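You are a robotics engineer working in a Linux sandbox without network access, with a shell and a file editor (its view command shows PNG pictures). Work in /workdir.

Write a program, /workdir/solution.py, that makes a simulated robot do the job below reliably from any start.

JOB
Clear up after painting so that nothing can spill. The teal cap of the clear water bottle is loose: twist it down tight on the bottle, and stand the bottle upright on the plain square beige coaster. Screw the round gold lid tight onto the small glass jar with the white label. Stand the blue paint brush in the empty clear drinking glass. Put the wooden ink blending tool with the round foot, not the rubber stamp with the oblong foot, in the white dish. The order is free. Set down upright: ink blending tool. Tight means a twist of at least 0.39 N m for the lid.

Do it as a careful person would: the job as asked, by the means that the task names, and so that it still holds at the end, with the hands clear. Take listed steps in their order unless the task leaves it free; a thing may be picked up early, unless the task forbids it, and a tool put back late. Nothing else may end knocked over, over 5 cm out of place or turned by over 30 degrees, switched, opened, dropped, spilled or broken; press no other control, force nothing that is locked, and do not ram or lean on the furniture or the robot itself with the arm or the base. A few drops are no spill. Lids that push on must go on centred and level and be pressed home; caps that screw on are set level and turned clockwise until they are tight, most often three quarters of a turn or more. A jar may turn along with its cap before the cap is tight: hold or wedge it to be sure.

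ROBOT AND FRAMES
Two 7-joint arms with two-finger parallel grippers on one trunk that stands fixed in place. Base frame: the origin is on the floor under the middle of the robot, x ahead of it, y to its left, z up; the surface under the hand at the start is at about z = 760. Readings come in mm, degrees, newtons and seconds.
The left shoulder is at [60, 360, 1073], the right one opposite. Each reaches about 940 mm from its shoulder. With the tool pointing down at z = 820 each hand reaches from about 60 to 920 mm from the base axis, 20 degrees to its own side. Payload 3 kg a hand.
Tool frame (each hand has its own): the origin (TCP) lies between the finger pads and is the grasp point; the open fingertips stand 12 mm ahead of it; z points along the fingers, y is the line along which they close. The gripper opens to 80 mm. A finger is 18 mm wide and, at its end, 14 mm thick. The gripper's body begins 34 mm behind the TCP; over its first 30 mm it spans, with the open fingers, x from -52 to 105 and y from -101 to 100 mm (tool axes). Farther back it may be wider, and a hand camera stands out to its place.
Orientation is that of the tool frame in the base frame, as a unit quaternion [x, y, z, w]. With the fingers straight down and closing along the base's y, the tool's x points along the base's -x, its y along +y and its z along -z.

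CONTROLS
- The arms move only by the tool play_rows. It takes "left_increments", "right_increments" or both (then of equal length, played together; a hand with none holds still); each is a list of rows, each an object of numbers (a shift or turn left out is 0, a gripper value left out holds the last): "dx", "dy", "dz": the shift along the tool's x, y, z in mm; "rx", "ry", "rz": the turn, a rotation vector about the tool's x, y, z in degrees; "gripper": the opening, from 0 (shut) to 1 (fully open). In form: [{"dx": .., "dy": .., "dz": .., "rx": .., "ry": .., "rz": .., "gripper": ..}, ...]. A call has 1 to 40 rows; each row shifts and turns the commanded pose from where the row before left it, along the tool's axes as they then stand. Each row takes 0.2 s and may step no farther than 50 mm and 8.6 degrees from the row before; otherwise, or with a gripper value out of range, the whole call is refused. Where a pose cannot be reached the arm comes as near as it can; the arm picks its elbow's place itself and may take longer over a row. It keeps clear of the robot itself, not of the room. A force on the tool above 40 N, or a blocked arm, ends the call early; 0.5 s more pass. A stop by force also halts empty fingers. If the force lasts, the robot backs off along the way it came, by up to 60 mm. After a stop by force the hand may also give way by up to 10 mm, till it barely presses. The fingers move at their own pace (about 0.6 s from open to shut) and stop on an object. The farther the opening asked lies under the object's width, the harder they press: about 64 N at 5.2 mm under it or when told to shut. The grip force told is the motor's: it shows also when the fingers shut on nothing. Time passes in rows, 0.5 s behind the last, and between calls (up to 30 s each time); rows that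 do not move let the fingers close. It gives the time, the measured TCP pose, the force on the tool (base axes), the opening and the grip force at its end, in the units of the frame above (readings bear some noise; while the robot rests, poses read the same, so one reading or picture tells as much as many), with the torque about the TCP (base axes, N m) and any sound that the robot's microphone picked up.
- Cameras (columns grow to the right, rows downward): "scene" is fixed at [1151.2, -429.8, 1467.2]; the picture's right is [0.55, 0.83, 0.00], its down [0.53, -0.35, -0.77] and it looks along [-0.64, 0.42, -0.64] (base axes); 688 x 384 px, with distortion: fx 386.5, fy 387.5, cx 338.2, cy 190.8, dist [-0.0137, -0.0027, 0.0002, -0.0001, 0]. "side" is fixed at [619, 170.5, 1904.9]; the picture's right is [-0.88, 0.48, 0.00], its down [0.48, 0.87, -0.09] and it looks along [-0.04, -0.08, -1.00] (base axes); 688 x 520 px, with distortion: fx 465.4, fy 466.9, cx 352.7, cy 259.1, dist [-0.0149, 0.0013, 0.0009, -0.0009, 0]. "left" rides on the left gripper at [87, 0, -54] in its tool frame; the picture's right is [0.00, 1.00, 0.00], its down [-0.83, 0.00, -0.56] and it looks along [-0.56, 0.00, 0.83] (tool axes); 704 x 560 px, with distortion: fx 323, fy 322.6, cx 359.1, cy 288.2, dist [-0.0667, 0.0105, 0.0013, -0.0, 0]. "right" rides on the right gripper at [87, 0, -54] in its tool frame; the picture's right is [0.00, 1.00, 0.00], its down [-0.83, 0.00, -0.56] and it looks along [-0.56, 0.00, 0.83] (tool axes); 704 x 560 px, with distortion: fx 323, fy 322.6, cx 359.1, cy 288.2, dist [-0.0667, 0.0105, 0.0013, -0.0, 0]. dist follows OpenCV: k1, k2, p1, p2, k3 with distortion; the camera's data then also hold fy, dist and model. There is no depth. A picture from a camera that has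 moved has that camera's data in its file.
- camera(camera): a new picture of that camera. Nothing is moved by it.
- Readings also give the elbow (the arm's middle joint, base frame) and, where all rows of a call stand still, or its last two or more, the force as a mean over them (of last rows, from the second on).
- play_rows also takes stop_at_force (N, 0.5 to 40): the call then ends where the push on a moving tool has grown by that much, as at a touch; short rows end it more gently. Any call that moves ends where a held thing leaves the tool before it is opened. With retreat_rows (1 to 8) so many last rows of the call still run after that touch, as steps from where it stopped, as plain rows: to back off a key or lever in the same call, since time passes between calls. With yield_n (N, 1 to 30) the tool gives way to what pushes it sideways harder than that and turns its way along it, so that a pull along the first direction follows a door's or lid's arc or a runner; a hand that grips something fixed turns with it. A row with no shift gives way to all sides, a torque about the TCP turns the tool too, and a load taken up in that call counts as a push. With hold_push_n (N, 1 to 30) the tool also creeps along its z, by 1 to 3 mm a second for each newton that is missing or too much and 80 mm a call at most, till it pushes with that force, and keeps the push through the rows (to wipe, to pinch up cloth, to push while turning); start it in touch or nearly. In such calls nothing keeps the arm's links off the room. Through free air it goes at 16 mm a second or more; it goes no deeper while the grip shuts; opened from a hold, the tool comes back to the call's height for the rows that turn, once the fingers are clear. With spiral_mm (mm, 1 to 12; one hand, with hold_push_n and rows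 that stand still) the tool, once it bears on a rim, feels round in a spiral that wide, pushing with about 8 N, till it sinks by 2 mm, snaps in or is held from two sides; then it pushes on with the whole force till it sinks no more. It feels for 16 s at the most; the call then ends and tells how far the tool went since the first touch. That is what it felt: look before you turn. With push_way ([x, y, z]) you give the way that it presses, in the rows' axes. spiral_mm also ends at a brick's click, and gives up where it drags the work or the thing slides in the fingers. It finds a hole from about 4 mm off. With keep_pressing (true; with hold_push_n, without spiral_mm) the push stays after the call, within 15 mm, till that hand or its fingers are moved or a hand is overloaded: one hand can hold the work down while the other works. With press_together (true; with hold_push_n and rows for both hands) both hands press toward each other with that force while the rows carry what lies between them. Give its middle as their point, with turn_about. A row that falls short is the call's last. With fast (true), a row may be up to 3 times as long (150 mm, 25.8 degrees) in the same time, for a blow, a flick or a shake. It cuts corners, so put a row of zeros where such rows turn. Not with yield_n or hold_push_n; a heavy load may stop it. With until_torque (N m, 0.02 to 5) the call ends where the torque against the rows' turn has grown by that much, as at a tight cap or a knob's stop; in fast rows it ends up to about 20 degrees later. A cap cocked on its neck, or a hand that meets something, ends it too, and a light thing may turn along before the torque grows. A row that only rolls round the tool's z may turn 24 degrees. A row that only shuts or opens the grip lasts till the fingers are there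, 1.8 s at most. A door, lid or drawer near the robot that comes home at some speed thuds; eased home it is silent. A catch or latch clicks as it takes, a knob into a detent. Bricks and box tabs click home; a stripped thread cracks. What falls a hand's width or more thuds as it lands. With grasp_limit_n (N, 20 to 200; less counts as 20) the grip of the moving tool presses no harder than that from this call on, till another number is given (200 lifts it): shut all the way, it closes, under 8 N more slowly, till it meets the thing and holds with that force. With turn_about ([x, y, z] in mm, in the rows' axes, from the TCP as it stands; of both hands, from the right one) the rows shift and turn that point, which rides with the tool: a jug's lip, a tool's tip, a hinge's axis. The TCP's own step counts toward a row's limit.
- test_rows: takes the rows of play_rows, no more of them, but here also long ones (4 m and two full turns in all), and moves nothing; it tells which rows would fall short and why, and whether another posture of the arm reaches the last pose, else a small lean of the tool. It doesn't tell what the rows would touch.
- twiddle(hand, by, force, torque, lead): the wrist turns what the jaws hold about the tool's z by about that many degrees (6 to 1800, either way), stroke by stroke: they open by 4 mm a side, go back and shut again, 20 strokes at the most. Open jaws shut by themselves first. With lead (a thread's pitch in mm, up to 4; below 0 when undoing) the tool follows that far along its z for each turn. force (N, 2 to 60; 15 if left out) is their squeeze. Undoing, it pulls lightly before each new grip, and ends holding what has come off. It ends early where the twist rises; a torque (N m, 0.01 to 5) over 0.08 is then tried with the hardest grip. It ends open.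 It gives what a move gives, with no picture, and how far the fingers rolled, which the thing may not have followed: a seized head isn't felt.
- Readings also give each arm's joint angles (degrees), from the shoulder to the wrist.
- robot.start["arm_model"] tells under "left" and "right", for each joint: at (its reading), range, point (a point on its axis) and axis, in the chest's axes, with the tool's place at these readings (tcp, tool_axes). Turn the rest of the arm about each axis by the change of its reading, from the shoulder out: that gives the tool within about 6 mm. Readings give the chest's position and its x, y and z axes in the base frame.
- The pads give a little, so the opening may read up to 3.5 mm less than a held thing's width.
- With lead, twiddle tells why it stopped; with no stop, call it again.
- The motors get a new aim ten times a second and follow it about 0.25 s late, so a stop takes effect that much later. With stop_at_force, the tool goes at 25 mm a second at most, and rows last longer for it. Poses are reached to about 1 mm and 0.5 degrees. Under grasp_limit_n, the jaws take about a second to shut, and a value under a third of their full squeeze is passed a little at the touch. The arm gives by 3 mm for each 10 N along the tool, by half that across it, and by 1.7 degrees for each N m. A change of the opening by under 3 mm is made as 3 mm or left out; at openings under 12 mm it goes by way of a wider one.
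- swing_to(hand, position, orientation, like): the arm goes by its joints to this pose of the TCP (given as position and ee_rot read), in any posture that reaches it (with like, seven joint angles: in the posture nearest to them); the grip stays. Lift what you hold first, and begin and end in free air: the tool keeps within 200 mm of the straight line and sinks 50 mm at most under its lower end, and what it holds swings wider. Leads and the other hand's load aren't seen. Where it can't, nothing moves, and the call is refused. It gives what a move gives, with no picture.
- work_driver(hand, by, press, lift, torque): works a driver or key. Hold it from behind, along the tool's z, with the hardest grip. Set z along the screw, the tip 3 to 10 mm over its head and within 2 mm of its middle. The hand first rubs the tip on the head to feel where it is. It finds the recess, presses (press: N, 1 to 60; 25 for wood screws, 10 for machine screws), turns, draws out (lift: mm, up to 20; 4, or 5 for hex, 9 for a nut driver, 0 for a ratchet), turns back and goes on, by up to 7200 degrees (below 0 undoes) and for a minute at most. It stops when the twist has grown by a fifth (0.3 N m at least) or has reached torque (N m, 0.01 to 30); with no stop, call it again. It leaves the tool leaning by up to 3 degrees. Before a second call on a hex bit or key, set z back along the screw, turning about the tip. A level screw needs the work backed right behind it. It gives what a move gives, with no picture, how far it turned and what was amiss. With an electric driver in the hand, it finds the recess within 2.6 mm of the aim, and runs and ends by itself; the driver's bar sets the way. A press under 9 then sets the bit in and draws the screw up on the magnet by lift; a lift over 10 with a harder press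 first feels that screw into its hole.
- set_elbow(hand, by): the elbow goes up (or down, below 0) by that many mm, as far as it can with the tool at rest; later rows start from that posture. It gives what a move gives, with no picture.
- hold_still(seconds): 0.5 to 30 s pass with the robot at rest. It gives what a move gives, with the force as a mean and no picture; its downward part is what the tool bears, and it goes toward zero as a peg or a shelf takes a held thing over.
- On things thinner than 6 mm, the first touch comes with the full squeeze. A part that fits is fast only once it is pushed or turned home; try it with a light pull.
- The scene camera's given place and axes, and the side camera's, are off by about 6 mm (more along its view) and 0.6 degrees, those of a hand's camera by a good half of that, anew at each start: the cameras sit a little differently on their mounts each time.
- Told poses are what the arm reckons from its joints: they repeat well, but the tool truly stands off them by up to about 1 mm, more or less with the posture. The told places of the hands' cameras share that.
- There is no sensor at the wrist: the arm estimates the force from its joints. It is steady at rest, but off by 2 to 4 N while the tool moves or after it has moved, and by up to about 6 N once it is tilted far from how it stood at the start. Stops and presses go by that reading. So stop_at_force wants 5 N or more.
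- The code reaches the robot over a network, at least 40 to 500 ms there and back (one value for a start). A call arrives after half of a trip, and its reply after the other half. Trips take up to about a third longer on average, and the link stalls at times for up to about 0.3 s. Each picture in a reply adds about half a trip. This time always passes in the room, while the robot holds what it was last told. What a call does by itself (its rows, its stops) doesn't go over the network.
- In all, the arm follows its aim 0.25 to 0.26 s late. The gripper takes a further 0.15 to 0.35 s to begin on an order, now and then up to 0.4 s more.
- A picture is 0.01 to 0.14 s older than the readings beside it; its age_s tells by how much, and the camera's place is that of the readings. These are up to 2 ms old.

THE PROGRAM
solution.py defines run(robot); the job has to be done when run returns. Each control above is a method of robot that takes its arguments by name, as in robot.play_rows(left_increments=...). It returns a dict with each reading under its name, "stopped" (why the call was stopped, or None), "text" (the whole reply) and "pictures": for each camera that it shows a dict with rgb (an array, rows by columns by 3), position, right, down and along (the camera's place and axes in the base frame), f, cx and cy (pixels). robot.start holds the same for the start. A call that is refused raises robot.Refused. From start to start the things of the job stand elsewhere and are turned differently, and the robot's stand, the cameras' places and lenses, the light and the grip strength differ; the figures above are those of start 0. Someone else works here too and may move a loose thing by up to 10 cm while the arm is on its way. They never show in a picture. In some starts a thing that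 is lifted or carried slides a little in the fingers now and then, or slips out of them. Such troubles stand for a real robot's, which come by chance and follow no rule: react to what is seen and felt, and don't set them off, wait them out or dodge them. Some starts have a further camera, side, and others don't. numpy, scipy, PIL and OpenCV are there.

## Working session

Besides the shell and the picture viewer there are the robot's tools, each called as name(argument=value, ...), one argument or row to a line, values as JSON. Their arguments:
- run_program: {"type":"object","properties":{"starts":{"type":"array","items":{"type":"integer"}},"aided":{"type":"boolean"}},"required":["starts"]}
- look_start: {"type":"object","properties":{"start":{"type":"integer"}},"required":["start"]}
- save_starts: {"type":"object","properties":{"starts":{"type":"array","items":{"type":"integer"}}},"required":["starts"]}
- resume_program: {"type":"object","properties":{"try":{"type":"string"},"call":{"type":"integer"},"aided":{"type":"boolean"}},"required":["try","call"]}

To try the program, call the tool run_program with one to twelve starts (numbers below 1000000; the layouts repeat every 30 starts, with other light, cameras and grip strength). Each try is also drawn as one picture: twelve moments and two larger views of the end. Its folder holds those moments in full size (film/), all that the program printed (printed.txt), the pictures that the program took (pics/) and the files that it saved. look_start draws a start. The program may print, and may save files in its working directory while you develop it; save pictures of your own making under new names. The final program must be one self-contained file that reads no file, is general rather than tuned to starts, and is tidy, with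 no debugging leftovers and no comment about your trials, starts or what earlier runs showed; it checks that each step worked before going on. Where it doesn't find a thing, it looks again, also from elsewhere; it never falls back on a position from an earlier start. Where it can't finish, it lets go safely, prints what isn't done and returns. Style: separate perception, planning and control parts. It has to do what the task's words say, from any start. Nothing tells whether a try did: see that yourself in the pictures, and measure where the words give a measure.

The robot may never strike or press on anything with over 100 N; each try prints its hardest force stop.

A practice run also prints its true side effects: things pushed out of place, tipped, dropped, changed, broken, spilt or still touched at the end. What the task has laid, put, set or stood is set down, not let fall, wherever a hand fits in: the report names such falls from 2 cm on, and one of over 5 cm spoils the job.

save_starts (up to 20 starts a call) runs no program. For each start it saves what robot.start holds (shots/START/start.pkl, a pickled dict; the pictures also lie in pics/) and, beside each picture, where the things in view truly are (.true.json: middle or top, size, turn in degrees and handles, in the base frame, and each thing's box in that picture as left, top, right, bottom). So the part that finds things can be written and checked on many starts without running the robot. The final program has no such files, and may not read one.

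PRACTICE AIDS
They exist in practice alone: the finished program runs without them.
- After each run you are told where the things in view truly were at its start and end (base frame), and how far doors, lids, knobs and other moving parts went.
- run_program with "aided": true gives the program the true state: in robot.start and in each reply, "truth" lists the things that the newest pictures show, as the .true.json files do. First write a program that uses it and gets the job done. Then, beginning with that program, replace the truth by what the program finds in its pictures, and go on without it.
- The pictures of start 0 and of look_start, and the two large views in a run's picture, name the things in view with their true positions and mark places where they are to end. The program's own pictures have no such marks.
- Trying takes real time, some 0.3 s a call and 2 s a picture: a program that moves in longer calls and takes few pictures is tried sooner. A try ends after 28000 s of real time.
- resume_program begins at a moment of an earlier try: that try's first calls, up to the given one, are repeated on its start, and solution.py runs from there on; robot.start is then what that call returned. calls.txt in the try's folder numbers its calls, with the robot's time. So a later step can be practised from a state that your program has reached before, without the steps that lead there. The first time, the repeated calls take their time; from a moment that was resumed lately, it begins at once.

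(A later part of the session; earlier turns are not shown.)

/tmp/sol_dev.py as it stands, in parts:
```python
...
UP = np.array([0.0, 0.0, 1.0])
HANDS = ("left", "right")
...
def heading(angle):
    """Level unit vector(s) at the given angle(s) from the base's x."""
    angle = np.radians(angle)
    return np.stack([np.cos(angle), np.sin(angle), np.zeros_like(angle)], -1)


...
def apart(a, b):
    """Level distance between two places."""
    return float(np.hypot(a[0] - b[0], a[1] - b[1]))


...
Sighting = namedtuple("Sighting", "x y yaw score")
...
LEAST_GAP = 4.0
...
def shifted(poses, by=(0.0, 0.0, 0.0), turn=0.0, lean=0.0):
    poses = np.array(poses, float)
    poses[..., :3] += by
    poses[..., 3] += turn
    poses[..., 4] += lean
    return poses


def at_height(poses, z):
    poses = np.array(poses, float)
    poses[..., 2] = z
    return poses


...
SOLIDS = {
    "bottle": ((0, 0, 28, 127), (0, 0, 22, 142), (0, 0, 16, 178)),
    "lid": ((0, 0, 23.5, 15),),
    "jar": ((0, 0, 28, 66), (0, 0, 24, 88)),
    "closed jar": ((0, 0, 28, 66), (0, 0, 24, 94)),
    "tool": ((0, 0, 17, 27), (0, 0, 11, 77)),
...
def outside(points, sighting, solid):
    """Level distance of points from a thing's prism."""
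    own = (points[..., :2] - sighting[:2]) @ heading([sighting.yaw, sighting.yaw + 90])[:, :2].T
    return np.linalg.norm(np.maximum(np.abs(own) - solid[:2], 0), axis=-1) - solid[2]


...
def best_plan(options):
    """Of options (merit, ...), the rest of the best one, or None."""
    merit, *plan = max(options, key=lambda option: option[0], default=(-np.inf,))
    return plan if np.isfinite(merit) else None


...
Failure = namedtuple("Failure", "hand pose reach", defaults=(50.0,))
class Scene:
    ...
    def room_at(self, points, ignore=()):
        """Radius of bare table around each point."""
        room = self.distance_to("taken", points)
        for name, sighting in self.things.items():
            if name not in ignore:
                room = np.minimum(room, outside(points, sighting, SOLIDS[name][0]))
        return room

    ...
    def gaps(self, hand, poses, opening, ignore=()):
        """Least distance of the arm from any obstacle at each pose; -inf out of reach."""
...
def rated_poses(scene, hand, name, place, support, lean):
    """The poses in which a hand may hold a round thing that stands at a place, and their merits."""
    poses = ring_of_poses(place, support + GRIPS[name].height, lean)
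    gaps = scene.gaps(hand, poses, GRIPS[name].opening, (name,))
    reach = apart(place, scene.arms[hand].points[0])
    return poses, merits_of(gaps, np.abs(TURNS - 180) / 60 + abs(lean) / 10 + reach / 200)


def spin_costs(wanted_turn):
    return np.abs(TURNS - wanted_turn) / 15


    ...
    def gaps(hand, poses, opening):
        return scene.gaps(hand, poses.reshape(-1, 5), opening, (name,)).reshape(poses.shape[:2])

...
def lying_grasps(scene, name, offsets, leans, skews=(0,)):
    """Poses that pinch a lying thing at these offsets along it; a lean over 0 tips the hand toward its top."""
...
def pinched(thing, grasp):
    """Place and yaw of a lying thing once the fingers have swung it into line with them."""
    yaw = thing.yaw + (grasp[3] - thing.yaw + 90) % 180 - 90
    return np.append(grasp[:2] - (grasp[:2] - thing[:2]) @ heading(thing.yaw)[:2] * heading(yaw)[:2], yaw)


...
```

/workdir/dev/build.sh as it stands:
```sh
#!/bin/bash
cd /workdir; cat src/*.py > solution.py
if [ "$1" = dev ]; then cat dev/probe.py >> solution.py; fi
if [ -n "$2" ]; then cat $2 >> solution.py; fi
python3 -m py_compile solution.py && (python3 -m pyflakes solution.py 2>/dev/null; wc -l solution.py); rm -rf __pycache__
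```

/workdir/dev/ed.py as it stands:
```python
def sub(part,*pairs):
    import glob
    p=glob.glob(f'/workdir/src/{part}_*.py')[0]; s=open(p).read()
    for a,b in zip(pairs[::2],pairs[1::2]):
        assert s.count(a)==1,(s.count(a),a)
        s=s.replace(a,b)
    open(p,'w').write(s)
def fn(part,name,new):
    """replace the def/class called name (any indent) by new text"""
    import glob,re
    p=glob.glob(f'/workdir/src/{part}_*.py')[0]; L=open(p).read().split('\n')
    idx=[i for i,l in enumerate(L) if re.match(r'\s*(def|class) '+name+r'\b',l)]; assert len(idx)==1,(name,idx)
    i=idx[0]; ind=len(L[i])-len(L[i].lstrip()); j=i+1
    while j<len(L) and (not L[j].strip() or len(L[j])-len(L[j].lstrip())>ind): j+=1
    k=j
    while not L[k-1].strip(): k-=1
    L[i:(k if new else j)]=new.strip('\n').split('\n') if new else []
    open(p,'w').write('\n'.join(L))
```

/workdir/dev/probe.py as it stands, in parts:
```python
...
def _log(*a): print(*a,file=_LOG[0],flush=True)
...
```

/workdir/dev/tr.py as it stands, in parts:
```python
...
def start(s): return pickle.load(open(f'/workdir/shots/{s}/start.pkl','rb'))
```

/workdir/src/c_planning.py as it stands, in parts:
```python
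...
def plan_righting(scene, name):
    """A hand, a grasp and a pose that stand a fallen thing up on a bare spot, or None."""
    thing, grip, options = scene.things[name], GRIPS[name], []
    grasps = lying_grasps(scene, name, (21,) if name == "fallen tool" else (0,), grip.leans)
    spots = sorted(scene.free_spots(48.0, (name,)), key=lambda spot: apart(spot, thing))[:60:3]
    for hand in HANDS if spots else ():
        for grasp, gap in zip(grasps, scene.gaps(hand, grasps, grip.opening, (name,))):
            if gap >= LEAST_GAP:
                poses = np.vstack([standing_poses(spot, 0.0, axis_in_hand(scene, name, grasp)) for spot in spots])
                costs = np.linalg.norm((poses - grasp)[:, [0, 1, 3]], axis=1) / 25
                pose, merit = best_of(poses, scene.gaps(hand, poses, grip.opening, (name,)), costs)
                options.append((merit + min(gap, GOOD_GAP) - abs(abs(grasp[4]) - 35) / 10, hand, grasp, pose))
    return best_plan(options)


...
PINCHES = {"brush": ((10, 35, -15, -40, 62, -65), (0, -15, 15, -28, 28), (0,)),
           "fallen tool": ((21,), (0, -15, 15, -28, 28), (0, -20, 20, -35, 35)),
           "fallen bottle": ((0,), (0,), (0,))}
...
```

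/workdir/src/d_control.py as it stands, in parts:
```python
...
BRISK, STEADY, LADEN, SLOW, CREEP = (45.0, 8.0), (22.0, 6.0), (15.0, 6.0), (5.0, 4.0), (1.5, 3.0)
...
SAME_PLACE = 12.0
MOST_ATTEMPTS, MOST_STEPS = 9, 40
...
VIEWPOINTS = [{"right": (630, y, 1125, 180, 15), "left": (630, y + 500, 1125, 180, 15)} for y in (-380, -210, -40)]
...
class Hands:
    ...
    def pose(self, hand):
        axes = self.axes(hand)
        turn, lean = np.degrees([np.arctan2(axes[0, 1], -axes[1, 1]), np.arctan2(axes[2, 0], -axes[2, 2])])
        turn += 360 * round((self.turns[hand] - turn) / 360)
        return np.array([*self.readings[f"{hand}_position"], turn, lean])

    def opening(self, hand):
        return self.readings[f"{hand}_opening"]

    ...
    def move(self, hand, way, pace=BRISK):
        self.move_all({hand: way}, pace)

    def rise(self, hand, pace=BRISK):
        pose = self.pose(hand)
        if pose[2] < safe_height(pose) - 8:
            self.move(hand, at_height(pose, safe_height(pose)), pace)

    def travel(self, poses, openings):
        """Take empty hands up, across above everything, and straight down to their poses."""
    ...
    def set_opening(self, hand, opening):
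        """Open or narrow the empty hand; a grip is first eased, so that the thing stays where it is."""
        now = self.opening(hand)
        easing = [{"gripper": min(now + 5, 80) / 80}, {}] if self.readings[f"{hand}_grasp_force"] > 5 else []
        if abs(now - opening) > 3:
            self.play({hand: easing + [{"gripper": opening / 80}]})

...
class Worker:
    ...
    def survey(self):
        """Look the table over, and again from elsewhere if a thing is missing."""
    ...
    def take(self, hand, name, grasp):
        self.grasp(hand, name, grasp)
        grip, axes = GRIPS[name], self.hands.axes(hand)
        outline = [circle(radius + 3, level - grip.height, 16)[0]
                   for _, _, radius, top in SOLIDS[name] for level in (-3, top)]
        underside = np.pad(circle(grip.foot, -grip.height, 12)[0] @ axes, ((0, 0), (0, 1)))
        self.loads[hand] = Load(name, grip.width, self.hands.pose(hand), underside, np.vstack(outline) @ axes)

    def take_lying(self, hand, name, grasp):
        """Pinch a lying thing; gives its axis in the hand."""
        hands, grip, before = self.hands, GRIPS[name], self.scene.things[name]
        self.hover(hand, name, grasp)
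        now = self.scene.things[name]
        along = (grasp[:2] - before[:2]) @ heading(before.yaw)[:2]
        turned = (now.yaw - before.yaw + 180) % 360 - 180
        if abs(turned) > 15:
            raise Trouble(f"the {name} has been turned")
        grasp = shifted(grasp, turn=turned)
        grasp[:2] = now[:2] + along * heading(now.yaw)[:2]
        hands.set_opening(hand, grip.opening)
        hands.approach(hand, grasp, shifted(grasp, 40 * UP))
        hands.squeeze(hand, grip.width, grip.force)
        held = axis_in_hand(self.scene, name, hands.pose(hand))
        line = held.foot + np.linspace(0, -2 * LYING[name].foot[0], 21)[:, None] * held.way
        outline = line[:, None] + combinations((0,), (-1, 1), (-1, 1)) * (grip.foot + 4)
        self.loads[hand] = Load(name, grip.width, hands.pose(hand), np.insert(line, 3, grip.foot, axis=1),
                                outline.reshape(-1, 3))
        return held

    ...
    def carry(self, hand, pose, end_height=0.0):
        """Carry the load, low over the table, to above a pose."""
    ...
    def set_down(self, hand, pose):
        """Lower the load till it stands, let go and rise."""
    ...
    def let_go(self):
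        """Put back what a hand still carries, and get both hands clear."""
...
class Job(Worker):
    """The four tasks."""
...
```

```bash
cd /workdir && python3 - <<'E'
import sys; sys.path.insert(0,'dev')
from ed import *
sub('c','"fallen tool": ((21,), (0, -15, 15, -28, 28), (0, -20, 20, -35, 35)),','"fallen tool": ((7,), (0, -15, 15, -28, 28), (0, -15, 15, -30, 30)),')
sub('d','''        if abs(turned) > 15:
            raise''','''        if abs(turned) > 15:
            hands.failures.append(Failure(hand, grasp, SAME_PLACE))
            raise''')
E
cat > dev/x_skew.py <<'E'
def _run(robot):
    job=Job(robot); job.survey(); sc=job.scene; N='fallen tool'; rng=np.random.default_rng(0)
    for skew,lean in [(30,0),(-30,15),(30,-15),(-30,28),(30,-28),(15,0),(-30,0),(30,15),(-30,-15),(-15,28),(30,28),(0,-28)]:
        g=lying_grasps(sc,N,(7,),(lean,),(skew,))
        o=[(gap-abs(p[3]-180)/100,h,p) for h in HANDS for p,gap in zip(g,sc.gaps(h,g,48.,(N,))) if gap>4]
        if not o: print(skew,lean,'no room'); continue
        _,h,p=max(o,key=lambda a:a[0]); before=sc.things[N]
        try:
            job.take_lying(h,N,p); p=job.hands.pose(h); seen=sc.things[N]; lie=pinched(seen,p)
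            print(skew,lean,h,p[3:].round(),'seen s%.2f d%.1f %.0f'%(seen.score,apart(seen,before),(seen.yaw-before.yaw+180)%360-180),'open',job.hands.opening(h),'err',np.round(np.array(_T['tool'][:2])-lie[:2],1))
            for _ in range(100):
                q=shifted(p,turn=rng.uniform(-120,120)); q[:2]=(660,-70)
                if sc.gaps(h,q[None],48.,(N,))[0]>15: break
            job.carry(h,q); job.set_down(h,q); yaw=lie[2]+q[3]-p[3]
            sc.things[N]=Sighting(*(q[:2]-7*heading(yaw)[:2]),yaw,1.)
        except Trouble as t:
            print(skew,lean,h,p[3:].round(),'TROUBLE',t); job.let_go(); job.hands.failures.clear(); job.survey(); sc=job.scene
E
dev/build.sh dev dev/x_skew.py; awk '$2>740 && $2<750' runs/045_start269/calls.txt
```

```text
1849 solution.py
323 740.2 s play_rows
324 742.0 s play_rows
325 743.4 s play_rows
326 745.4 s play_rows
327 749.0 s play_rows
328 749.1 s camera
329 749.3 s camera
```

resume_program(
  try="045_start269",
  call=326,
  aided=true,
)

```text
start 269: the program ran to its end; ended at 1225 s after 176 calls; force stops 0; side effects: dauber tipped; picture: runs/046_start269/film.png
truly, at the start (base frame, mm): water bottle middle [528.0, -45.0, 844.0], turned 68.0 degrees; chipboard blank middle [504.0, 48.0, 762.0], turned 13.0 degrees; clip jar middle [503.0, -142.0, 804.0], turned -142.0 degrees; paint brush middle [723.0, -70.0, 764.0], turned 104.0 degrees; water jar top [690.0, 263.0, 769.0], turned 22.0 degrees; ink blending tool middle [645.0, -54.0, 795.0], turned -90.0 degrees; sponge dish middle [548.0, 195.0, 776.0], turned 169.0 degrees; lid middle [528.0, -45.0, 926.0], turned 68.0 degrees; brush water glass middle [690.0, 263.0, 810.0], turned 22.0 degrees; lid middle [570.0, -220.0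, 767.0], turned -90.0 degrees; ink pad lid middle [790.0, 220.0, 776.0], turned -90.0 degrees; chipboard divider middle [865.0, -244.0, 761.0], turned -90.0 degrees; ink pad middle [790.0, 220.0, 768.0], turned -90.0 degrees; sponge middle [745.0, 395.0, 776.0]; ink pad lid middle [790.0, 110.0, 776.0], turned -90.0 degrees; chipboard divider middle [865.0, -134.0, 761.0], turned -88.0 degrees
truly, at the end (base frame, mm): water bottle middle [506.0, 46.0, 848.0], turned 49.0 degrees; chipboard blank middle [504.0, 48.0, 762.0], turned 13.0 degrees; clip jar middle [509.0, -143.0, 804.0], turned -156.0 degrees; paint brush middle [690.0, 238.0, 857.0], turned 90.0 degrees; ink blending tool middle [654.0, -65.0, 774.0], turned -111.0 degrees; sponge dish middle [548.0, 195.0, 776.0], turned 169.0 degrees; rubber stamp middle [790.0, 10.0, 792.0], turned -90.0 degrees; lid middle [509.0, -143.0, 844.0], turned 7.0 degrees; chipboard divider middle [865.0, -134.0, 761.0], turned -88.0 degrees; ink pad lid middle [790.0, 110.0, 776.0], turned -90.0 degrees; ink pad middle [790.0, 110.0, 768.0], turned -90.0 degrees; lid middle [506.0, 46.0, 927.0], turned 139.0 degrees; chipboard divider middle [865.0, -244.0, 761.0], turned -90.0 degrees; day planner pad middle [915.0, 50.0, 764.0], turned -90.0 degrees; ink pad lid middle [790.0, 220.0, 776.0], turned -90.0 degrees; brush water glass middle [690.0, 263.0, 810.0], turned 22.0 degrees
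truly, parts that move: spray bottle trigger turns from 0 (shut) to 20 (open) degrees: -0 at the start, -0 to -0 on the way, -0 at the end; stapler arm turns from 0 (shut) to 9 (open) degrees: -0 at the start, -0 to -0 on the way, -0 at the end; label print button slides from 0 (shut) to 2 (open) mm: -0 at the start, -0 to -0 on the way, -0 at the end
30 0 right [382.  -0.] seen s0.67 d2.1 -2 open 18.5 err [ 0.2 -0.6]
-30 15 left [21. 15.] seen s0.82 d3.7 -3 open 19.6 err [7.3 1.6]
30 -15 right [253.  15.] seen s0.78 d7.3 -3 open 19.2 err [0.1 3. ]
-30 28 right [100.  28.] seen s0.83 d1.5 2 open 18.5 err [ 0.9 -0.3]
30 -28 right [318.  28.] seen s0.76 d1.2 -1 open 19.7 err [-4.2  2.8]
30 -28 right [318.  28.] TROUBLE a move was stopped: stopped in row 17 (right hand): the held thing left the tool; the commanded pose is now the measured one
15 0 right [258.   0.] TROUBLE the fallen tool is not seen clearly where it was
-30 0 right [212.  -0.] seen s0.51 d3.7 -1 open 18.2 err [-1.8 -1.9]
30 15 right [149.  15.] seen s0.92 d5.0 -1 open 18.4 err [-0.8  0.2]
-30 -15 right [309.  15.] seen s0.75 d0.7 0 open 19.0 err [0.1 0.8]
-15 28 left [65. 28.] seen s0.92 d2.5 0 open 18.9 err [0.8 3.1]
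30 28 right [78. 28.] seen s0.92 d1.4 2 open 18.5 err [-0.3 -0.7]
0 -28 right [299.  28.] seen s0.68 d0.9 -0 open 19.0 err [0.7 0.5]
```

```bash
cd /workdir && L=runs/046_start269/log.txt; grep -n " jar(" $L | grep -v SURVEY | sed 's/chipboard divider[-0-9]*([^)]*)//g; s/ Tz[^ ]*//g' | cut -c1-260; n=$(grep -n "left the tool" $L | head -1 | cut -d: -f1); tail -n +$((n-6)) $L | grep -v "_views_from\|straighten\|None" | sed 's/chipboard divider[-0-9]*([^)]*)//g; s/ Tz[^ ]*//g; s/SURVEY.*\(stamp\)/SURVEY \1/' | cut -c1-220 | head -22
```

```text
1:START bottle(506 46 848 49 0) coaster(504 48 762 13 0) jar(509 -143 804 -156 0) brush(690 238 857 90 61) tool(602 -57 774 88 98) dish(548 195 776 169 0) cap(506 46 927 139 0) lid(509 -143 844 7 0) stamp(790 10 792 -90 0) glass(690 263 810 22 0)
  FIND fallen tool 658.7 -64.0 289.0 s0.76 
67 940s take_lying.approach  R[660.6 -70.1 776.0|319 28] F1 1 3 o47.4 J-4 54 40 99 -80 55 -58 
68 942s take_lying.squeeze  R[661.1 -70.1 775.8|318 28] F1 2 1 o19.7 tool(652 -63 774 -129 98)
69 944s carry.move  R[660.9 -70.7 788.8|318 28] F-0 0 -1 o19.7 tool(652 -63 787 -129 98)
70 945s carry.move  R[661.2 -69.5 809.4|319 28] F-1 1 -0 o19.7 tool(652 -62 807 -129 98)
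71 949s carry.move  R[659.4 -70.0 809.6|241 28] F-1 -0 2 o7.8 J6 63 39 68 -45 88 -12 tool(664 -62 774 153 98) !! stopped in row 17 (right hand): the held thing left the tool; the commanded pose is now the measured one
  TROUBLE a move was stopped: stopped in row 17 (right hand): the held thing left the tool; the commanded pose is now the measured one
72 950s _run.let_go  R[659.4 -70.0 809.6|241 28] F-1 -0 2 o0.3 
73 953s rise.move  R[659.0 -70.5 1024.2|241 27] F-0 -1 3 o0.3 
  SURVEY stamp(788 8 s0.50 e2.6) fallen tool(661 -64 s0.66) standing brush(691 262 s0.66) 10s
85 980s hover.travel  L[329.6 599.5 1120.7|180 0] F2 1 0 o80.1 J-17 -38 -21 145 -13 72 -30 R[659.1 -70.5 1009.7|258 -0] F0 -0 2 o46.9 J8 25 20 96 -9 61 -47 
86 988s travel.approach  R[659.5 -69.8 834.7|258 -0] F-1 -1 1 o46.9 J11 39 17 100 -15 43 -43 
87 0s take_lying.hover CAM 
  FIND fallen tool 663.6 -56.0 234.4 s0.46 
  TROUBLE the fallen tool is not seen clearly where it was
88 991s rise.move  R[658.7 -69.9 1009.7|258 -0] F-2 1 1 o46.9 
  SURVEY stamp(788 8 s0.51 e2.7) fallen tool(661 -64 s0.65) standing brush(691 262 s0.68) 11s
100 1015s hover.travel  L[329.7 599.6 1120.2|180 0] F1 0 0 o80.1 J-17 -38 -20 145 -13 72 -30 R[657.8 -70.8 1010.2|214 -0] F-2 2 1 o46.9 J12 24 16 96 -8 61 -3 
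101 1023s travel.approach  R[658.0 -69.8 834.7|213 0] F-1 1 3 o46.9 J14 39 13 100 -11 43 -0 
102 0s take_lying.hover CAM 
  FIND fallen tool 663.8 -61.3 242.1 s0.51 
103 1027s take_lying.approach  R[661.1 -67.7 774.5|212 -0] F-1 -0 3 o46.9 J16 46 11 98 -13 38 2 
```

```bash
cd /workdir && python3 - <<'E'
import sys; sys.path.insert(0,'dev')
from ed import *
sub('c','''        for grasp, gap in zip(grasps, scene.gaps(hand, grasps, grip.opening, (name,))):
            if gap >= LEAST_GAP:''','''        for grasp, gap in zip(grasps, scene.gaps(hand, grasps, grip.opening, (name,))):
            if gap > LEAST_GAP:''',
'"""A hand, a grasp and a pose that stand a fallen thing up on a bare spot, or None."""','"""A hand, a grasp that has not failed yet and a pose that stand a fallen thing on a bare spot, or None."""')
E
cat > dev/x_fall.py <<'E'
MOST_ATTEMPTS=9; MOST_STEPS=8
_run2=_run
_open=Job.open_tasks
Job.open_tasks=lambda s:{k:v for k,v in _open(s).items() if 'tool' in k}
def _run(robot):
    job=Job(robot); job.survey(); sc=job.scene; T=sc.things
    seed=int(abs(robot.start['left_position'][0]*10)+abs(T['tool'].x)//10); rng=np.random.default_rng(seed)
    for _ in range(3000):
        if _%300==0: near,r0,r1=[('coaster',0,35),('coaster',35,70),('dish',0,15),('glass',60,90),('bottle',55,100),('lid',50,70)][rng.integers(6)]
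        q=np.array(T[near][:2])+rng.uniform(r0,r1)*heading(rng.uniform(0,360))[:2]; turn=rng.uniform(30,330)
        ends=np.array([[*q,760]])+np.array([-25,0,25])[:,None]*heading(turn)
        if near=='dish':
            if outside(ends,T['dish'],SOLIDS['dish'][0]).max()>-10: continue
        elif sc.room_at(ends,('tool','coaster')).min()<20: continue
        drop=np.array([*(q-18*heading(turn)[:2]),760+58+(7 if near=='dish' else 4),turn,12]); o=[]
        for h in HANDS:
            g,m=rated_poses(sc,h,'tool',T['tool'],0,-30); m=m-spin_costs(turn)
            if np.isfinite(m.max()) and sc.gaps(h,drop[None],46.,('tool',))[0]>10: o.append((m.max(),h,g[m.argmax()]))
        if o: break
    h,g=best_plan(o); job.take(h,'tool',g); H=job.hands
    H.rise(h); H.move(h,at_height(drop,1030)); H.move(h,shifted(drop,30*UP),STEADY); H.move(h,drop,SLOW); H.set_opening(h,46); del job.loads[h]; H.rise(h)
    H.travel(VIEWPOINTS[0],{}); print('STAGED',near,_T['tool']); _log('  STAGED',near)
    _init=Job.__init__; Job.__init__=lambda s,r:s.__dict__.update(job.__dict__)
    _run2(robot)
E
dev/build.sh dev dev/x_fall.py
```

```text
1856 solution.py
```

run_program(
  starts=[1,3,5,7,9,12,15,19],
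  aided=true,
)

```text
start 1: the program ran to its end; ended at 504 s after 255 calls; force stops 0; side effects: dauber tipped; picture: runs/047_start1/film.png
truly, at the start (base frame, mm): water bottle middle [481.0, 31.0, 844.0], turned -88.0 degrees; chipboard blank middle [522.0, 123.0, 762.0], turned -84.0 degrees; clip jar middle [483.0, -287.0, 804.0], turned 141.0 degrees; paint brush middle [650.0, -334.0, 764.0], turned -87.0 degrees; water jar top [639.0, 127.0, 769.0], turned 122.0 degrees; ink blending tool middle [599.0, -123.0, 795.0], turned 47.0 degrees; sponge dish middle [514.0, 264.0, 776.0], turned -94.0 degrees; lid middle [481.0, 31.0, 926.0], turned -88.0 degrees; lid middle [570.0, -220.0, 767.0], turned -90.0 degrees; brush water glass middle [639.0, 127.0, 810.0], turned 122.0 degrees; ink pad lid middle [790.0, 110.0, 776.0], turned -90.0 degrees; ink pad lid middle [790.0, 220.0, 776.0], turned -90.0 degrees; ink pad middle [790.0, 110.0, 768.0], turned -90.0 degrees; ink pad middle [790.0, 220.0, 768.0], turned -90.0 degrees; rubber stamp middle [790.0, 10.0, 792.0], turned -90.0 degrees
truly, at the end (base frame, mm): water bottle middle [481.0, 31.0, 844.0], turned -88.0 degrees; chipboard blank middle [522.0, 123.0, 762.0], turned -84.0 degrees; clip jar middle [483.0, -287.0, 804.0], turned 141.0 degrees; paint brush middle [650.0, -334.0, 764.0], turned -87.0 degrees; water jar top [639.0, 127.0, 769.0], turned 122.0 degrees; ink blending tool middle [524.0, 298.0, 778.0], turned -91.0 degrees; sponge dish middle [514.0, 264.0, 776.0], turned -94.0 degrees; lid middle [481.0, 31.0, 926.0], turned -88.0 degrees; label print button middle [862.0, 490.0, 822.0], slid to -0.0 (shut 0.0, open 2.0); rubber stamp middle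 [790.0, 10.0, 792.0], turned -90.0 degrees; sponge middle [745.0, 395.0, 776.0]; brush water glass middle [639.0, 127.0, 810.0], turned 122.0 degrees; label printer middle [868.0, 490.0, 790.0], turned -90.0 degrees; spray bottle trigger middle [1025.0, 526.0, 985.0], turned to -0.0 degrees (shut 0.0, open 20.0); ink pad lid middle [790.0, 110.0, 776.0], turned -90.0 degrees; ink pad middle [790.0, 110.0, 768.0], turned -90.0 degrees
truly, parts that move: label print button slides from 0 (shut) to 2 (open) mm: -0 at the start, -0 to -0 on the way, -0 at the end; spray bottle trigger turns from 0 (shut) to 20 (open) degrees: -0 at the start, -0 to -0 on the way, -0 at the end
STAGED dish (524.0, 298.0, 778.0, -91.0, 98)
Looking again, because no hand can stand the tool up.
Looking again, because no hand can stand the tool up.
Looking again, because the tool is not found.
Looking again, because the tool is not found.
Looking again, because the tool is not found.
Looking again, because no hand can stand the tool up.
Looking again, because no hand can stand the tool up.
Looking again, because no hand can stand the tool up.
Not done: the ink blending tool does not stand in the dish.

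start 3: the program ran to its end; ended at 337 s after 165 calls; force stops 0; side effects: dauber tipped; picture: runs/047_start3/film.png
truly, at the start (base frame, mm): water bottle middle [641.0, -21.0, 844.0], turned -68.0 degrees; chipboard blank middle [451.0, 62.0, 762.0], turned 26.0 degrees; clip jar middle [612.0, -242.0, 804.0], turned -101.0 degrees; paint brush middle [728.0, -113.0, 764.0], turned 176.0 degrees; water jar top [597.0, 91.0, 769.0], turned 36.0 degrees; ink blending tool middle [565.0, -153.0, 795.0], turned -84.0 degrees; sponge dish middle [543.0, 246.0, 776.0], turned -39.0 degrees; lid middle [641.0, -21.0, 926.0], turned -68.0 degrees; lid middle [520.0, -270.0, 767.0], turned -90.0 degrees; brush water glass middle [597.0, 91.0, 810.0], turned 36.0 degrees; ink pad lid middle [740.0, 170.0, 776.0], turned -90.0 degrees; ink pad middle [740.0, 170.0, 768.0], turned -90.0 degrees; sponge middle [695.0, 345.0, 776.0]; ink pad lid middle [740.0, 60.0, 776.0], turned -90.0 degrees; ink pad middle [740.0, 60.0, 768.0], turned -90.0 degrees; rubber stamp middle [740.0, -40.0, 792.0], turned -90.0 degrees
truly, at the end (base frame, mm): water bottle middle [641.0, -21.0, 844.0], turned -68.0 degrees; chipboard blank middle [451.0, 62.0, 762.0], turned 26.0 degrees; clip jar middle [612.0, -242.0, 804.0], turned -101.0 degrees; paint brush middle [728.0, -113.0, 764.0], turned 176.0 degrees; water jar top [597.0, 91.0, 769.0], turned 36.0 degrees; ink blending tool middle [562.0, 220.0, 778.0], turned -172.0 degrees; sponge dish middle [543.0, 246.0, 776.0], turned -39.0 degrees; lid middle [641.0, -21.0, 926.0], turned -68.0 degrees; label print button middle [812.0, 440.0, 822.0], slid to -0.0 (shut 0.0, open 2.0); rubber stamp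 middle [740.0, -40.0, 792.0], turned -90.0 degrees; spray bottle trigger middle [975.0, 476.0, 985.0], turned to -0.0 degrees (shut 0.0, open 20.0); ink pad lid middle [740.0, 60.0, 776.0], turned -90.0 degrees; label printer middle [818.0, 440.0, 790.0], turned -90.0 degrees; brush water glass middle [597.0, 91.0, 810.0], turned 36.0 degrees; ink pad middle [740.0, 60.0, 768.0], turned -90.0 degrees; label printer plug middle [770.0, 710.0, 803.0], turned -90.0 degrees
truly, parts that move: label print button slides from 0 (shut) to 2 (open) mm: -0 at the start, -0 to -0 on the way, -0 at the end; spray bottle trigger turns from 0 (shut) to 20 (open) degrees: -0 at the start, -0 to -0 on the way, -0 at the end
STAGED dish (562.0, 220.0, 778.0, -172.0, 98)
Looking again, because no hand can stand the tool up.
Looking again, because no hand can stand the tool up.
Looking again, because no hand can stand the tool up.
Looking again, because no hand can stand the tool up.
Looking again, because the tool is not found.
Looking again, because no hand can stand the tool up.
Looking again, because the tool is not found.
Looking again, because the tool is not found.
Not done: the ink blending tool does not stand in the dish.

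start 5: the program ran to its end; ended at 205 s after 83 calls; force stops 0; side effects: none; picture: runs/047_start5/film.png
truly, at the start (base frame, mm): water bottle middle [684.0, -122.0, 844.0], turned 49.0 degrees; chipboard blank middle [564.0, 305.0, 762.0], turned -163.0 degrees; clip jar middle [642.0, -23.0, 804.0], turned -151.0 degrees; paint brush middle [648.0, -360.0, 764.0], turned -31.0 degrees; water jar top [607.0, 85.0, 769.0], turned 80.0 degrees; ink blending tool middle [592.0, -253.0, 795.0], turned 70.0 degrees; sponge dish middle [438.0, 396.0, 776.0], turned -85.0 degrees; lid middle [684.0, -122.0, 926.0], turned 49.0 degrees; brush water glass middle [607.0, 85.0, 810.0], turned 80.0 degrees; lid middle [520.0, -220.0, 767.0], turned -90.0 degrees; ink pad lid middle [740.0, 220.0, 776.0], turned -90.0 degrees; ink pad middle [740.0, 220.0, 768.0], turned -90.0 degrees; ink pad lid middle [740.0, 110.0, 776.0], turned -90.0 degrees; sponge middle [695.0, 395.0, 776.0]; ink pad middle [740.0, 110.0, 768.0], turned -90.0 degrees; chipboard divider middle [815.0, -244.0, 761.0], turned -90.0 degrees
truly, at the end (base frame, mm): water bottle middle [684.0, -122.0, 844.0], turned 49.0 degrees; chipboard blank middle [564.0, 305.0, 762.0], turned -163.0 degrees; clip jar middle [642.0, -23.0, 804.0], turned -151.0 degrees; paint brush middle [648.0, -360.0, 764.0], turned -31.0 degrees; water jar top [607.0, 85.0, 769.0], turned 80.0 degrees; ink blending tool middle [437.0, 395.0, 799.0], turned -119.0 degrees; sponge dish middle [438.0, 396.0, 776.0], turned -85.0 degrees; lid middle [684.0, -122.0, 926.0], turned 49.0 degrees; brush water glass middle [607.0, 85.0, 810.0], turned 80.0 degrees; label print button middle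 [812.0, 490.0, 822.0], slid to -0.0 (shut 0.0, open 2.0); sponge middle [695.0, 395.0, 776.0]; rubber stamp middle [740.0, 10.0, 792.0], turned -90.0 degrees; spray bottle trigger middle [975.0, 527.0, 985.0], turned to -0.0 degrees (shut 0.0, open 20.0); ink pad lid middle [740.0, 110.0, 776.0], turned -90.0 degrees; label printer middle [818.0, 490.0, 790.0], turned -90.0 degrees; ink pad middle [740.0, 110.0, 768.0], turned -90.0 degrees
truly, parts that move: label print button slides from 0 (shut) to 2 (open) mm: -0 at the start, -0 to -0 on the way, -0 at the end; spray bottle trigger turns from 0 (shut) to 20 (open) degrees: -0 at the start, -0 to -0 on the way, -0 at the end; top desk drawer slides from 0 (shut) to 400 (open) mm: 0 at the start, 0 to 0 on the way, 0 at the end
STAGED coaster (609.0, 314.0, 776.0, 99.0, 103)
Looking again, because the tool had fallen over.
The job is done.

start 7: the program ran to its end; ended at 195 s after 85 calls; force stops 0; side effects: none; picture: runs/047_start7/film.png
truly, at the start (base frame, mm): water bottle middle [530.0, 82.0, 844.0], turned -173.0 degrees; chipboard blank middle [483.0, 318.0, 762.0], turned -57.0 degrees; clip jar middle [583.0, -26.0, 804.0], turned -151.0 degrees; paint brush middle [555.0, -300.0, 764.0], turned -55.0 degrees; water jar top [653.0, 225.0, 769.0], turned -102.0 degrees; ink blending tool middle [423.0, 13.0, 795.0], turned -12.0 degrees; sponge dish middle [506.0, 489.0, 776.0], turned -40.0 degrees; brush water glass middle [653.0, 225.0, 810.0], turned -102.0 degrees; sponge middle [695.0, 445.0, 776.0]; lid middle [530.0, 82.0, 926.0], turned -173.0 degrees; lid middle [520.0, -170.0, 767.0], turned -90.0 degrees; ink pad lid middle [740.0, 270.0, 776.0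], turned -90.0 degrees; ink pad middle [740.0, 270.0, 768.0], turned -90.0 degrees; label print button middle [812.0, 540.0, 822.0], slid to -0.0 (shut 0.0, open 2.0); ink pad lid middle [740.0, 160.0, 776.0], turned -90.0 degrees; ink pad middle [740.0, 160.0, 768.0], turned -90.0 degrees
truly, at the end (base frame, mm): water bottle middle [530.0, 82.0, 844.0], turned -173.0 degrees; chipboard blank middle [483.0, 318.0, 762.0], turned -57.0 degrees; clip jar middle [583.0, -26.0, 804.0], turned -151.0 degrees; paint brush middle [555.0, -300.0, 764.0], turned -55.0 degrees; water jar top [653.0, 225.0, 769.0], turned -102.0 degrees; ink blending tool middle [660.0, -251.0, 795.0], turned -72.0 degrees; sponge dish middle [506.0, 489.0, 776.0], turned -40.0 degrees; lid middle [530.0, 82.0, 926.0], turned -173.0 degrees; lid middle [520.0, -170.0, 767.0], turned -90.0 degrees; rubber stamp middle [740.0, 60.0, 792.0], turned -90.0 degrees; chipboard divider middle [815.0, -84.0, 761.0], turned -88.0 degrees; chipboard divider middle [815.0, -194.0, 761.0], turned -90.0 degrees; ink pad lid middle [740.0, 160.0, 776.0], turned -90.0 degrees; ink pad middle [740.0, 160.0, 768.0], turned -90.0 degrees; brush water glass middle [653.0, 225.0, 810.0], turned -102.0 degrees; stapler arm middle [1041.0, -70.0, 1053.0], turned to -0.0 degrees (shut 0.0, open 9.0)
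truly, parts that move: label print button slides from 0 (shut) to 2 (open) mm: -0 at the start, -0 to -0 on the way, -0 at the end; stapler arm turns from 0 (shut) to 9 (open) degrees: -0 at the start, -0 to -0 on the way, -0 at the end; hutch drawer slides from 0 (shut) to 164 (open) mm: 0 at the start, 0 to 0 on the way, 0 at the end
STAGED lid (601.0, -162.0, 774.0, -49.0, 98)
Looking again, because the tool had fallen over.
Looking again, because the tool had fallen over.
Looking again, because a pose was not reached.
Looking again, because a pose was not reached.
Looking again, because a pose was not reached.
Looking again, because a pose was not reached.
Looking again, because a pose was not reached.
Looking again, because a pose was not reached.
Not done: the ink blending tool does not stand in the dish.

start 9: the program ran to its end; ended at 253 s after 108 calls; force stops 0; side effects: none; picture: runs/047_start9/film.png
truly, at the start (base frame, mm): water bottle middle [710.0, -126.0, 844.0], turned -51.0 degrees; chipboard blank middle [501.0, -9.0, 762.0], turned 177.0 degrees; clip jar middle [734.0, -275.0, 804.0], turned -6.0 degrees; paint brush middle [581.0, -419.0, 764.0], turned 25.0 degrees; water jar top [632.0, 78.0, 769.0], turned 38.0 degrees; ink blending tool middle [522.0, 81.0, 795.0], turned 113.0 degrees; sponge dish middle [605.0, 248.0, 776.0], turned 118.0 degrees; lid middle [710.0, -126.0, 926.0], turned -51.0 degrees; lid middle [570.0, -270.0, 767.0], turned -90.0 degrees; brush water glass middle [632.0, 78.0, 810.0], turned 38.0 degrees
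truly, at the end (base frame, mm): water bottle middle [710.0, -126.0, 844.0], turned -51.0 degrees; chipboard blank middle [501.0, -9.0, 762.0], turned 177.0 degrees; clip jar middle [734.0, -275.0, 804.0], turned -6.0 degrees; paint brush middle [581.0, -419.0, 764.0], turned 25.0 degrees; water jar top [632.0, 78.0, 769.0], turned 38.0 degrees; ink blending tool middle [605.0, 248.0, 799.0], turned 64.0 degrees; sponge dish middle [605.0, 248.0, 776.0], turned 118.0 degrees; lid middle [710.0, -126.0, 926.0], turned -51.0 degrees; brush water glass middle [632.0, 78.0, 810.0], turned 38.0 degrees; rubber stamp middle [790.0, -40.0, 792.0], turned -90.0 degrees; label print button middle [862.0, 440.0, 822.0], slid to -0.0 (shut 0.0, open 2.0); sponge middle [745.0, 345.0, 776.0]; ink pad lid middle [790.0, 60.0, 776.0], turned -90.0 degrees; ink pad middle [790.0, 60.0, 768.0], turned -90.0 degrees; spray bottle trigger middle [1025.0, 477.0, 985.0], turned to -0.0 degrees (shut 0.0, open 20.0); label printer middle [868.0, 440.0, 790.0], turned -90.0 degrees
truly, parts that move: label print button slides from 0 (shut) to 2 (open) mm: -0 at the start, -0 to -0 on the way, -0 at the end; spray bottle trigger turns from 0 (shut) to 20 (open) degrees: -0 at the start, -0 to -0 on the way, -0 at the end
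STAGED bottle (653.0, -209.0, 774.0, -5.0, 98)
Looking again, because the tool had fallen over.
Looking again, because the tool had fallen over.
The job is done.

start 12: the program ran to its end; ended at 226 s after 111 calls; force stops 0; side effects: dauber tipped; picture: runs/047_start12/film.png
truly, at the start (base frame, mm): water bottle middle [783.0, -87.0, 844.0], turned -179.0 degrees; chipboard blank middle [613.0, 47.0, 762.0], turned -167.0 degrees; clip jar middle [643.0, -295.0, 804.0], turned 8.0 degrees; paint brush middle [772.0, -326.0, 764.0], turned 90.0 degrees; water jar top [728.0, 115.0, 769.0], turned -62.0 degrees; ink blending tool middle [784.0, 7.0, 795.0], turned 30.0 degrees; sponge dish middle [638.0, 255.0, 776.0], turned -116.0 degrees; brush water glass middle [728.0, 115.0, 810.0], turned -62.0 degrees; lid middle [783.0, -87.0, 926.0], turned -179.0 degrees; lid middle [620.0, -220.0, 767.0], turned -90.0 degrees; ink pad lid middle [840.0, 110.0, 776.0], turned -90.0 degrees; ink pad middle [840.0, 110.0, 768.0], turned -90.0 degrees; ink pad lid middle [840.0, 220.0, 776.0], turned -90.0 degrees; rubber stamp middle [840.0, 10.0, 792.0], turned -90.0 degrees
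truly, at the end (base frame, mm): water bottle middle [783.0, -87.0, 844.0], turned -179.0 degrees; chipboard blank middle [613.0, 47.0, 762.0], turned -167.0 degrees; clip jar middle [643.0, -295.0, 804.0], turned 8.0 degrees; paint brush middle [772.0, -326.0, 764.0], turned 90.0 degrees; water jar top [728.0, 115.0, 769.0], turned -62.0 degrees; ink blending tool middle [632.0, 217.0, 778.0], turned 17.0 degrees; sponge dish middle [638.0, 255.0, 776.0], turned -116.0 degrees; lid middle [783.0, -87.0, 926.0], turned -179.0 degrees; brush water glass middle [728.0, 115.0, 810.0], turned -62.0 degrees; sponge middle [795.0, 395.0, 776.0]; lid middle [620.0, -220.0, 767.0], turned -90.0 degrees; rubber stamp middle [840.0, 10.0, 792.0], turned -90.0 degrees; label print button middle [912.0, 490.0, 822.0], slid to -0.0 (shut 0.0, open 2.0); ink pad lid middle [840.0, 110.0, 776.0], turned -90.0 degrees; ink pad middle [840.0, 110.0, 768.0], turned -90.0 degrees
truly, parts that move: label print button slides from 0 (shut) to 2 (open) mm: -0 at the start, -0 to -0 on the way, -0 at the end
STAGED dish (632.0, 217.0, 778.0, 17.0, 98)
Looking again, because no hand can stand the tool up.
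Looking again, because no hand can stand the tool up.
Looking again, because no hand can stand the tool up.
Looking again, because no hand can stand the tool up.
Looking again, because no hand can stand the tool up.
Looking again, because no hand can stand the tool up.
Looking again, because no hand can stand the tool up.
Looking again, because no hand can stand the tool up.
Not done: the ink blending tool does not stand in the dish.

start 15: the program ran to its end; ended at 195 s after 84 calls; force stops 0; side effects: none; picture: runs/047_start15/film.png
truly, at the start (base frame, mm): water bottle middle [617.0, 62.0, 844.0], turned 46.0 degrees; chipboard blank middle [435.0, 212.0, 762.0], turned 1.0 degrees; clip jar middle [643.0, -223.0, 804.0], turned -176.0 degrees; paint brush middle [784.0, -12.0, 764.0], turned 5.0 degrees; water jar top [621.0, 230.0, 769.0], turned -77.0 degrees; ink blending tool middle [519.0, 103.0, 795.0], turned 180.0 degrees; sponge dish middle [492.0, 564.0, 776.0], turned -99.0 degrees; lid middle [520.0, -170.0, 767.0], turned -90.0 degrees; lid middle [617.0, 62.0, 926.0], turned 46.0 degrees; brush water glass middle [621.0, 230.0, 810.0], turned -77.0 degrees; ink pad lid middle [740.0, 270.0, 776.0], turned -90.0 degrees; ink pad middle [740.0, 270.0, 768.0], turned -90.0 degrees; ink pad lid middle [740.0, 160.0, 776.0], turned -90.0 degrees; sponge middle [695.0, 445.0, 776.0]; ink pad middle [740.0, 160.0, 768.0], turned -90.0 degrees; rubber stamp middle [740.0, 60.0, 792.0], turned -90.0 degrees
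truly, at the end (base frame, mm): water bottle middle [617.0, 62.0, 844.0], turned 46.0 degrees; chipboard blank middle [435.0, 212.0, 762.0], turned 1.0 degrees; clip jar middle [643.0, -223.0, 804.0], turned -176.0 degrees; paint brush middle [784.0, -12.0, 764.0], turned 5.0 degrees; water jar top [621.0, 230.0, 769.0], turned -77.0 degrees; ink blending tool middle [491.0, 563.0, 799.0], turned -151.0 degrees; sponge dish middle [492.0, 564.0, 776.0], turned -99.0 degrees; lid middle [617.0, 62.0, 926.0], turned 46.0 degrees; sponge middle [695.0, 445.0, 776.0]; label print button middle [812.0, 540.0, 822.0], slid to -0.0 (shut 0.0, open 2.0); rubber stamp middle [740.0, 60.0, 792.0], turned -90.0 degrees; lid middle [520.0, -170.0, 767.0], turned -90.0 degrees; brush water glass middle [621.0, 230.0, 810.0], turned -77.0 degrees; label printer middle [818.0, 540.0, 790.0], turned -90.0 degrees; chipboard divider middle [815.0, -84.0, 761.0], turned -88.0 degrees; ink pad lid middle [740.0, 270.0, 776.0], turned -90.0 degrees
truly, parts that move: label print button slides from 0 (shut) to 2 (open) mm: -0 at the start, -0 to -0 on the way, -0 at the end
STAGED coaster (444.0, 182.0, 776.0, -174.0, 93)
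Looking again, because the tool had fallen over.
The job is done.

start 19: the program ran to its end; ended at 467 s after 177 calls; force stops 0; side effects: none; picture: runs/047_start19/film.png
truly, at the start (base frame, mm): water bottle middle [730.0, 7.0, 844.0], turned -59.0 degrees; chipboard blank middle [578.0, 31.0, 762.0], turned 26.0 degrees; clip jar middle [538.0, -264.0, 804.0], turned -118.0 degrees; paint brush middle [748.0, -319.0, 764.0], turned 108.0 degrees; water jar top [709.0, -118.0, 769.0], turned -80.0 degrees; ink blending tool middle [574.0, -54.0, 795.0], turned 5.0 degrees; sponge dish middle [661.0, 473.0, 776.0], turned -170.0 degrees; lid middle [730.0, 7.0, 926.0], turned -59.0 degrees; ink pad lid middle [840.0, 170.0, 776.0], turned -90.0 degrees; ink pad middle [840.0, 170.0, 768.0], turned -90.0 degrees; ink pad lid middle [840.0, 60.0, 776.0], turned -90.0 degrees; ink pad middle [840.0, 60.0, 768.0], turned -90.0 degrees; lid middle [620.0, -270.0, 767.0], turned -90.0 degrees; sponge middle [795.0, 345.0, 776.0]; brush water glass middle [709.0, -118.0, 810.0], turned -80.0 degrees; rubber stamp middle [840.0, -40.0, 792.0], turned -90.0 degrees
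truly, at the end (base frame, mm): water bottle middle [730.0, 7.0, 844.0], turned -59.0 degrees; chipboard blank middle [578.0, 31.0, 762.0], turned 26.0 degrees; clip jar middle [538.0, -264.0, 804.0], turned -118.0 degrees; paint brush middle [748.0, -319.0, 764.0], turned 108.0 degrees; water jar top [709.0, -118.0, 769.0], turned -80.0 degrees; ink blending tool middle [599.0, 201.0, 795.0], turned 118.0 degrees; sponge dish middle [661.0, 473.0, 776.0], turned -170.0 degrees; lid middle [730.0, 7.0, 926.0], turned -59.0 degrees; ink pad lid middle [840.0, 170.0, 776.0], turned -90.0 degrees; sponge middle [795.0, 345.0, 776.0]; ink pad middle [840.0, 170.0, 768.0], turned -90.0 degrees; ink pad lid middle [840.0, 60.0, 776.0], turned -90.0 degrees; ink pad middle [840.0, 60.0, 768.0], turned -90.0 degrees; brush water glass middle [709.0, -118.0, 810.0], turned -80.0 degrees; rubber stamp middle [840.0, -40.0, 792.0], turned -90.0 degrees
truly, parts that move: label print button slides from 0 (shut) to 2 (open) mm: -0 at the start, -0 to -0 on the way, -0 at the end
STAGED glass (674.0, -240.0, 774.0, 31.0, 98)
Looking again, because the fallen tool is not seen clearly where it was.
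Looking again, because the fallen tool is not seen clearly where it was.
Looking again, because the fallen tool is not seen clearly where it was.
Looking again, because the fallen tool is not seen clearly where it was.
Looking again, because the tool had fallen over.
Looking again, because a move was stopped: stopped in row 24 (left hand): the held thing left the tool; the commanded pose is now the measured one.
Looking again, because the tool had fallen over.
Looking again, because the tool had fallen over.
Not done: the ink blending tool does not stand in the dish.
```

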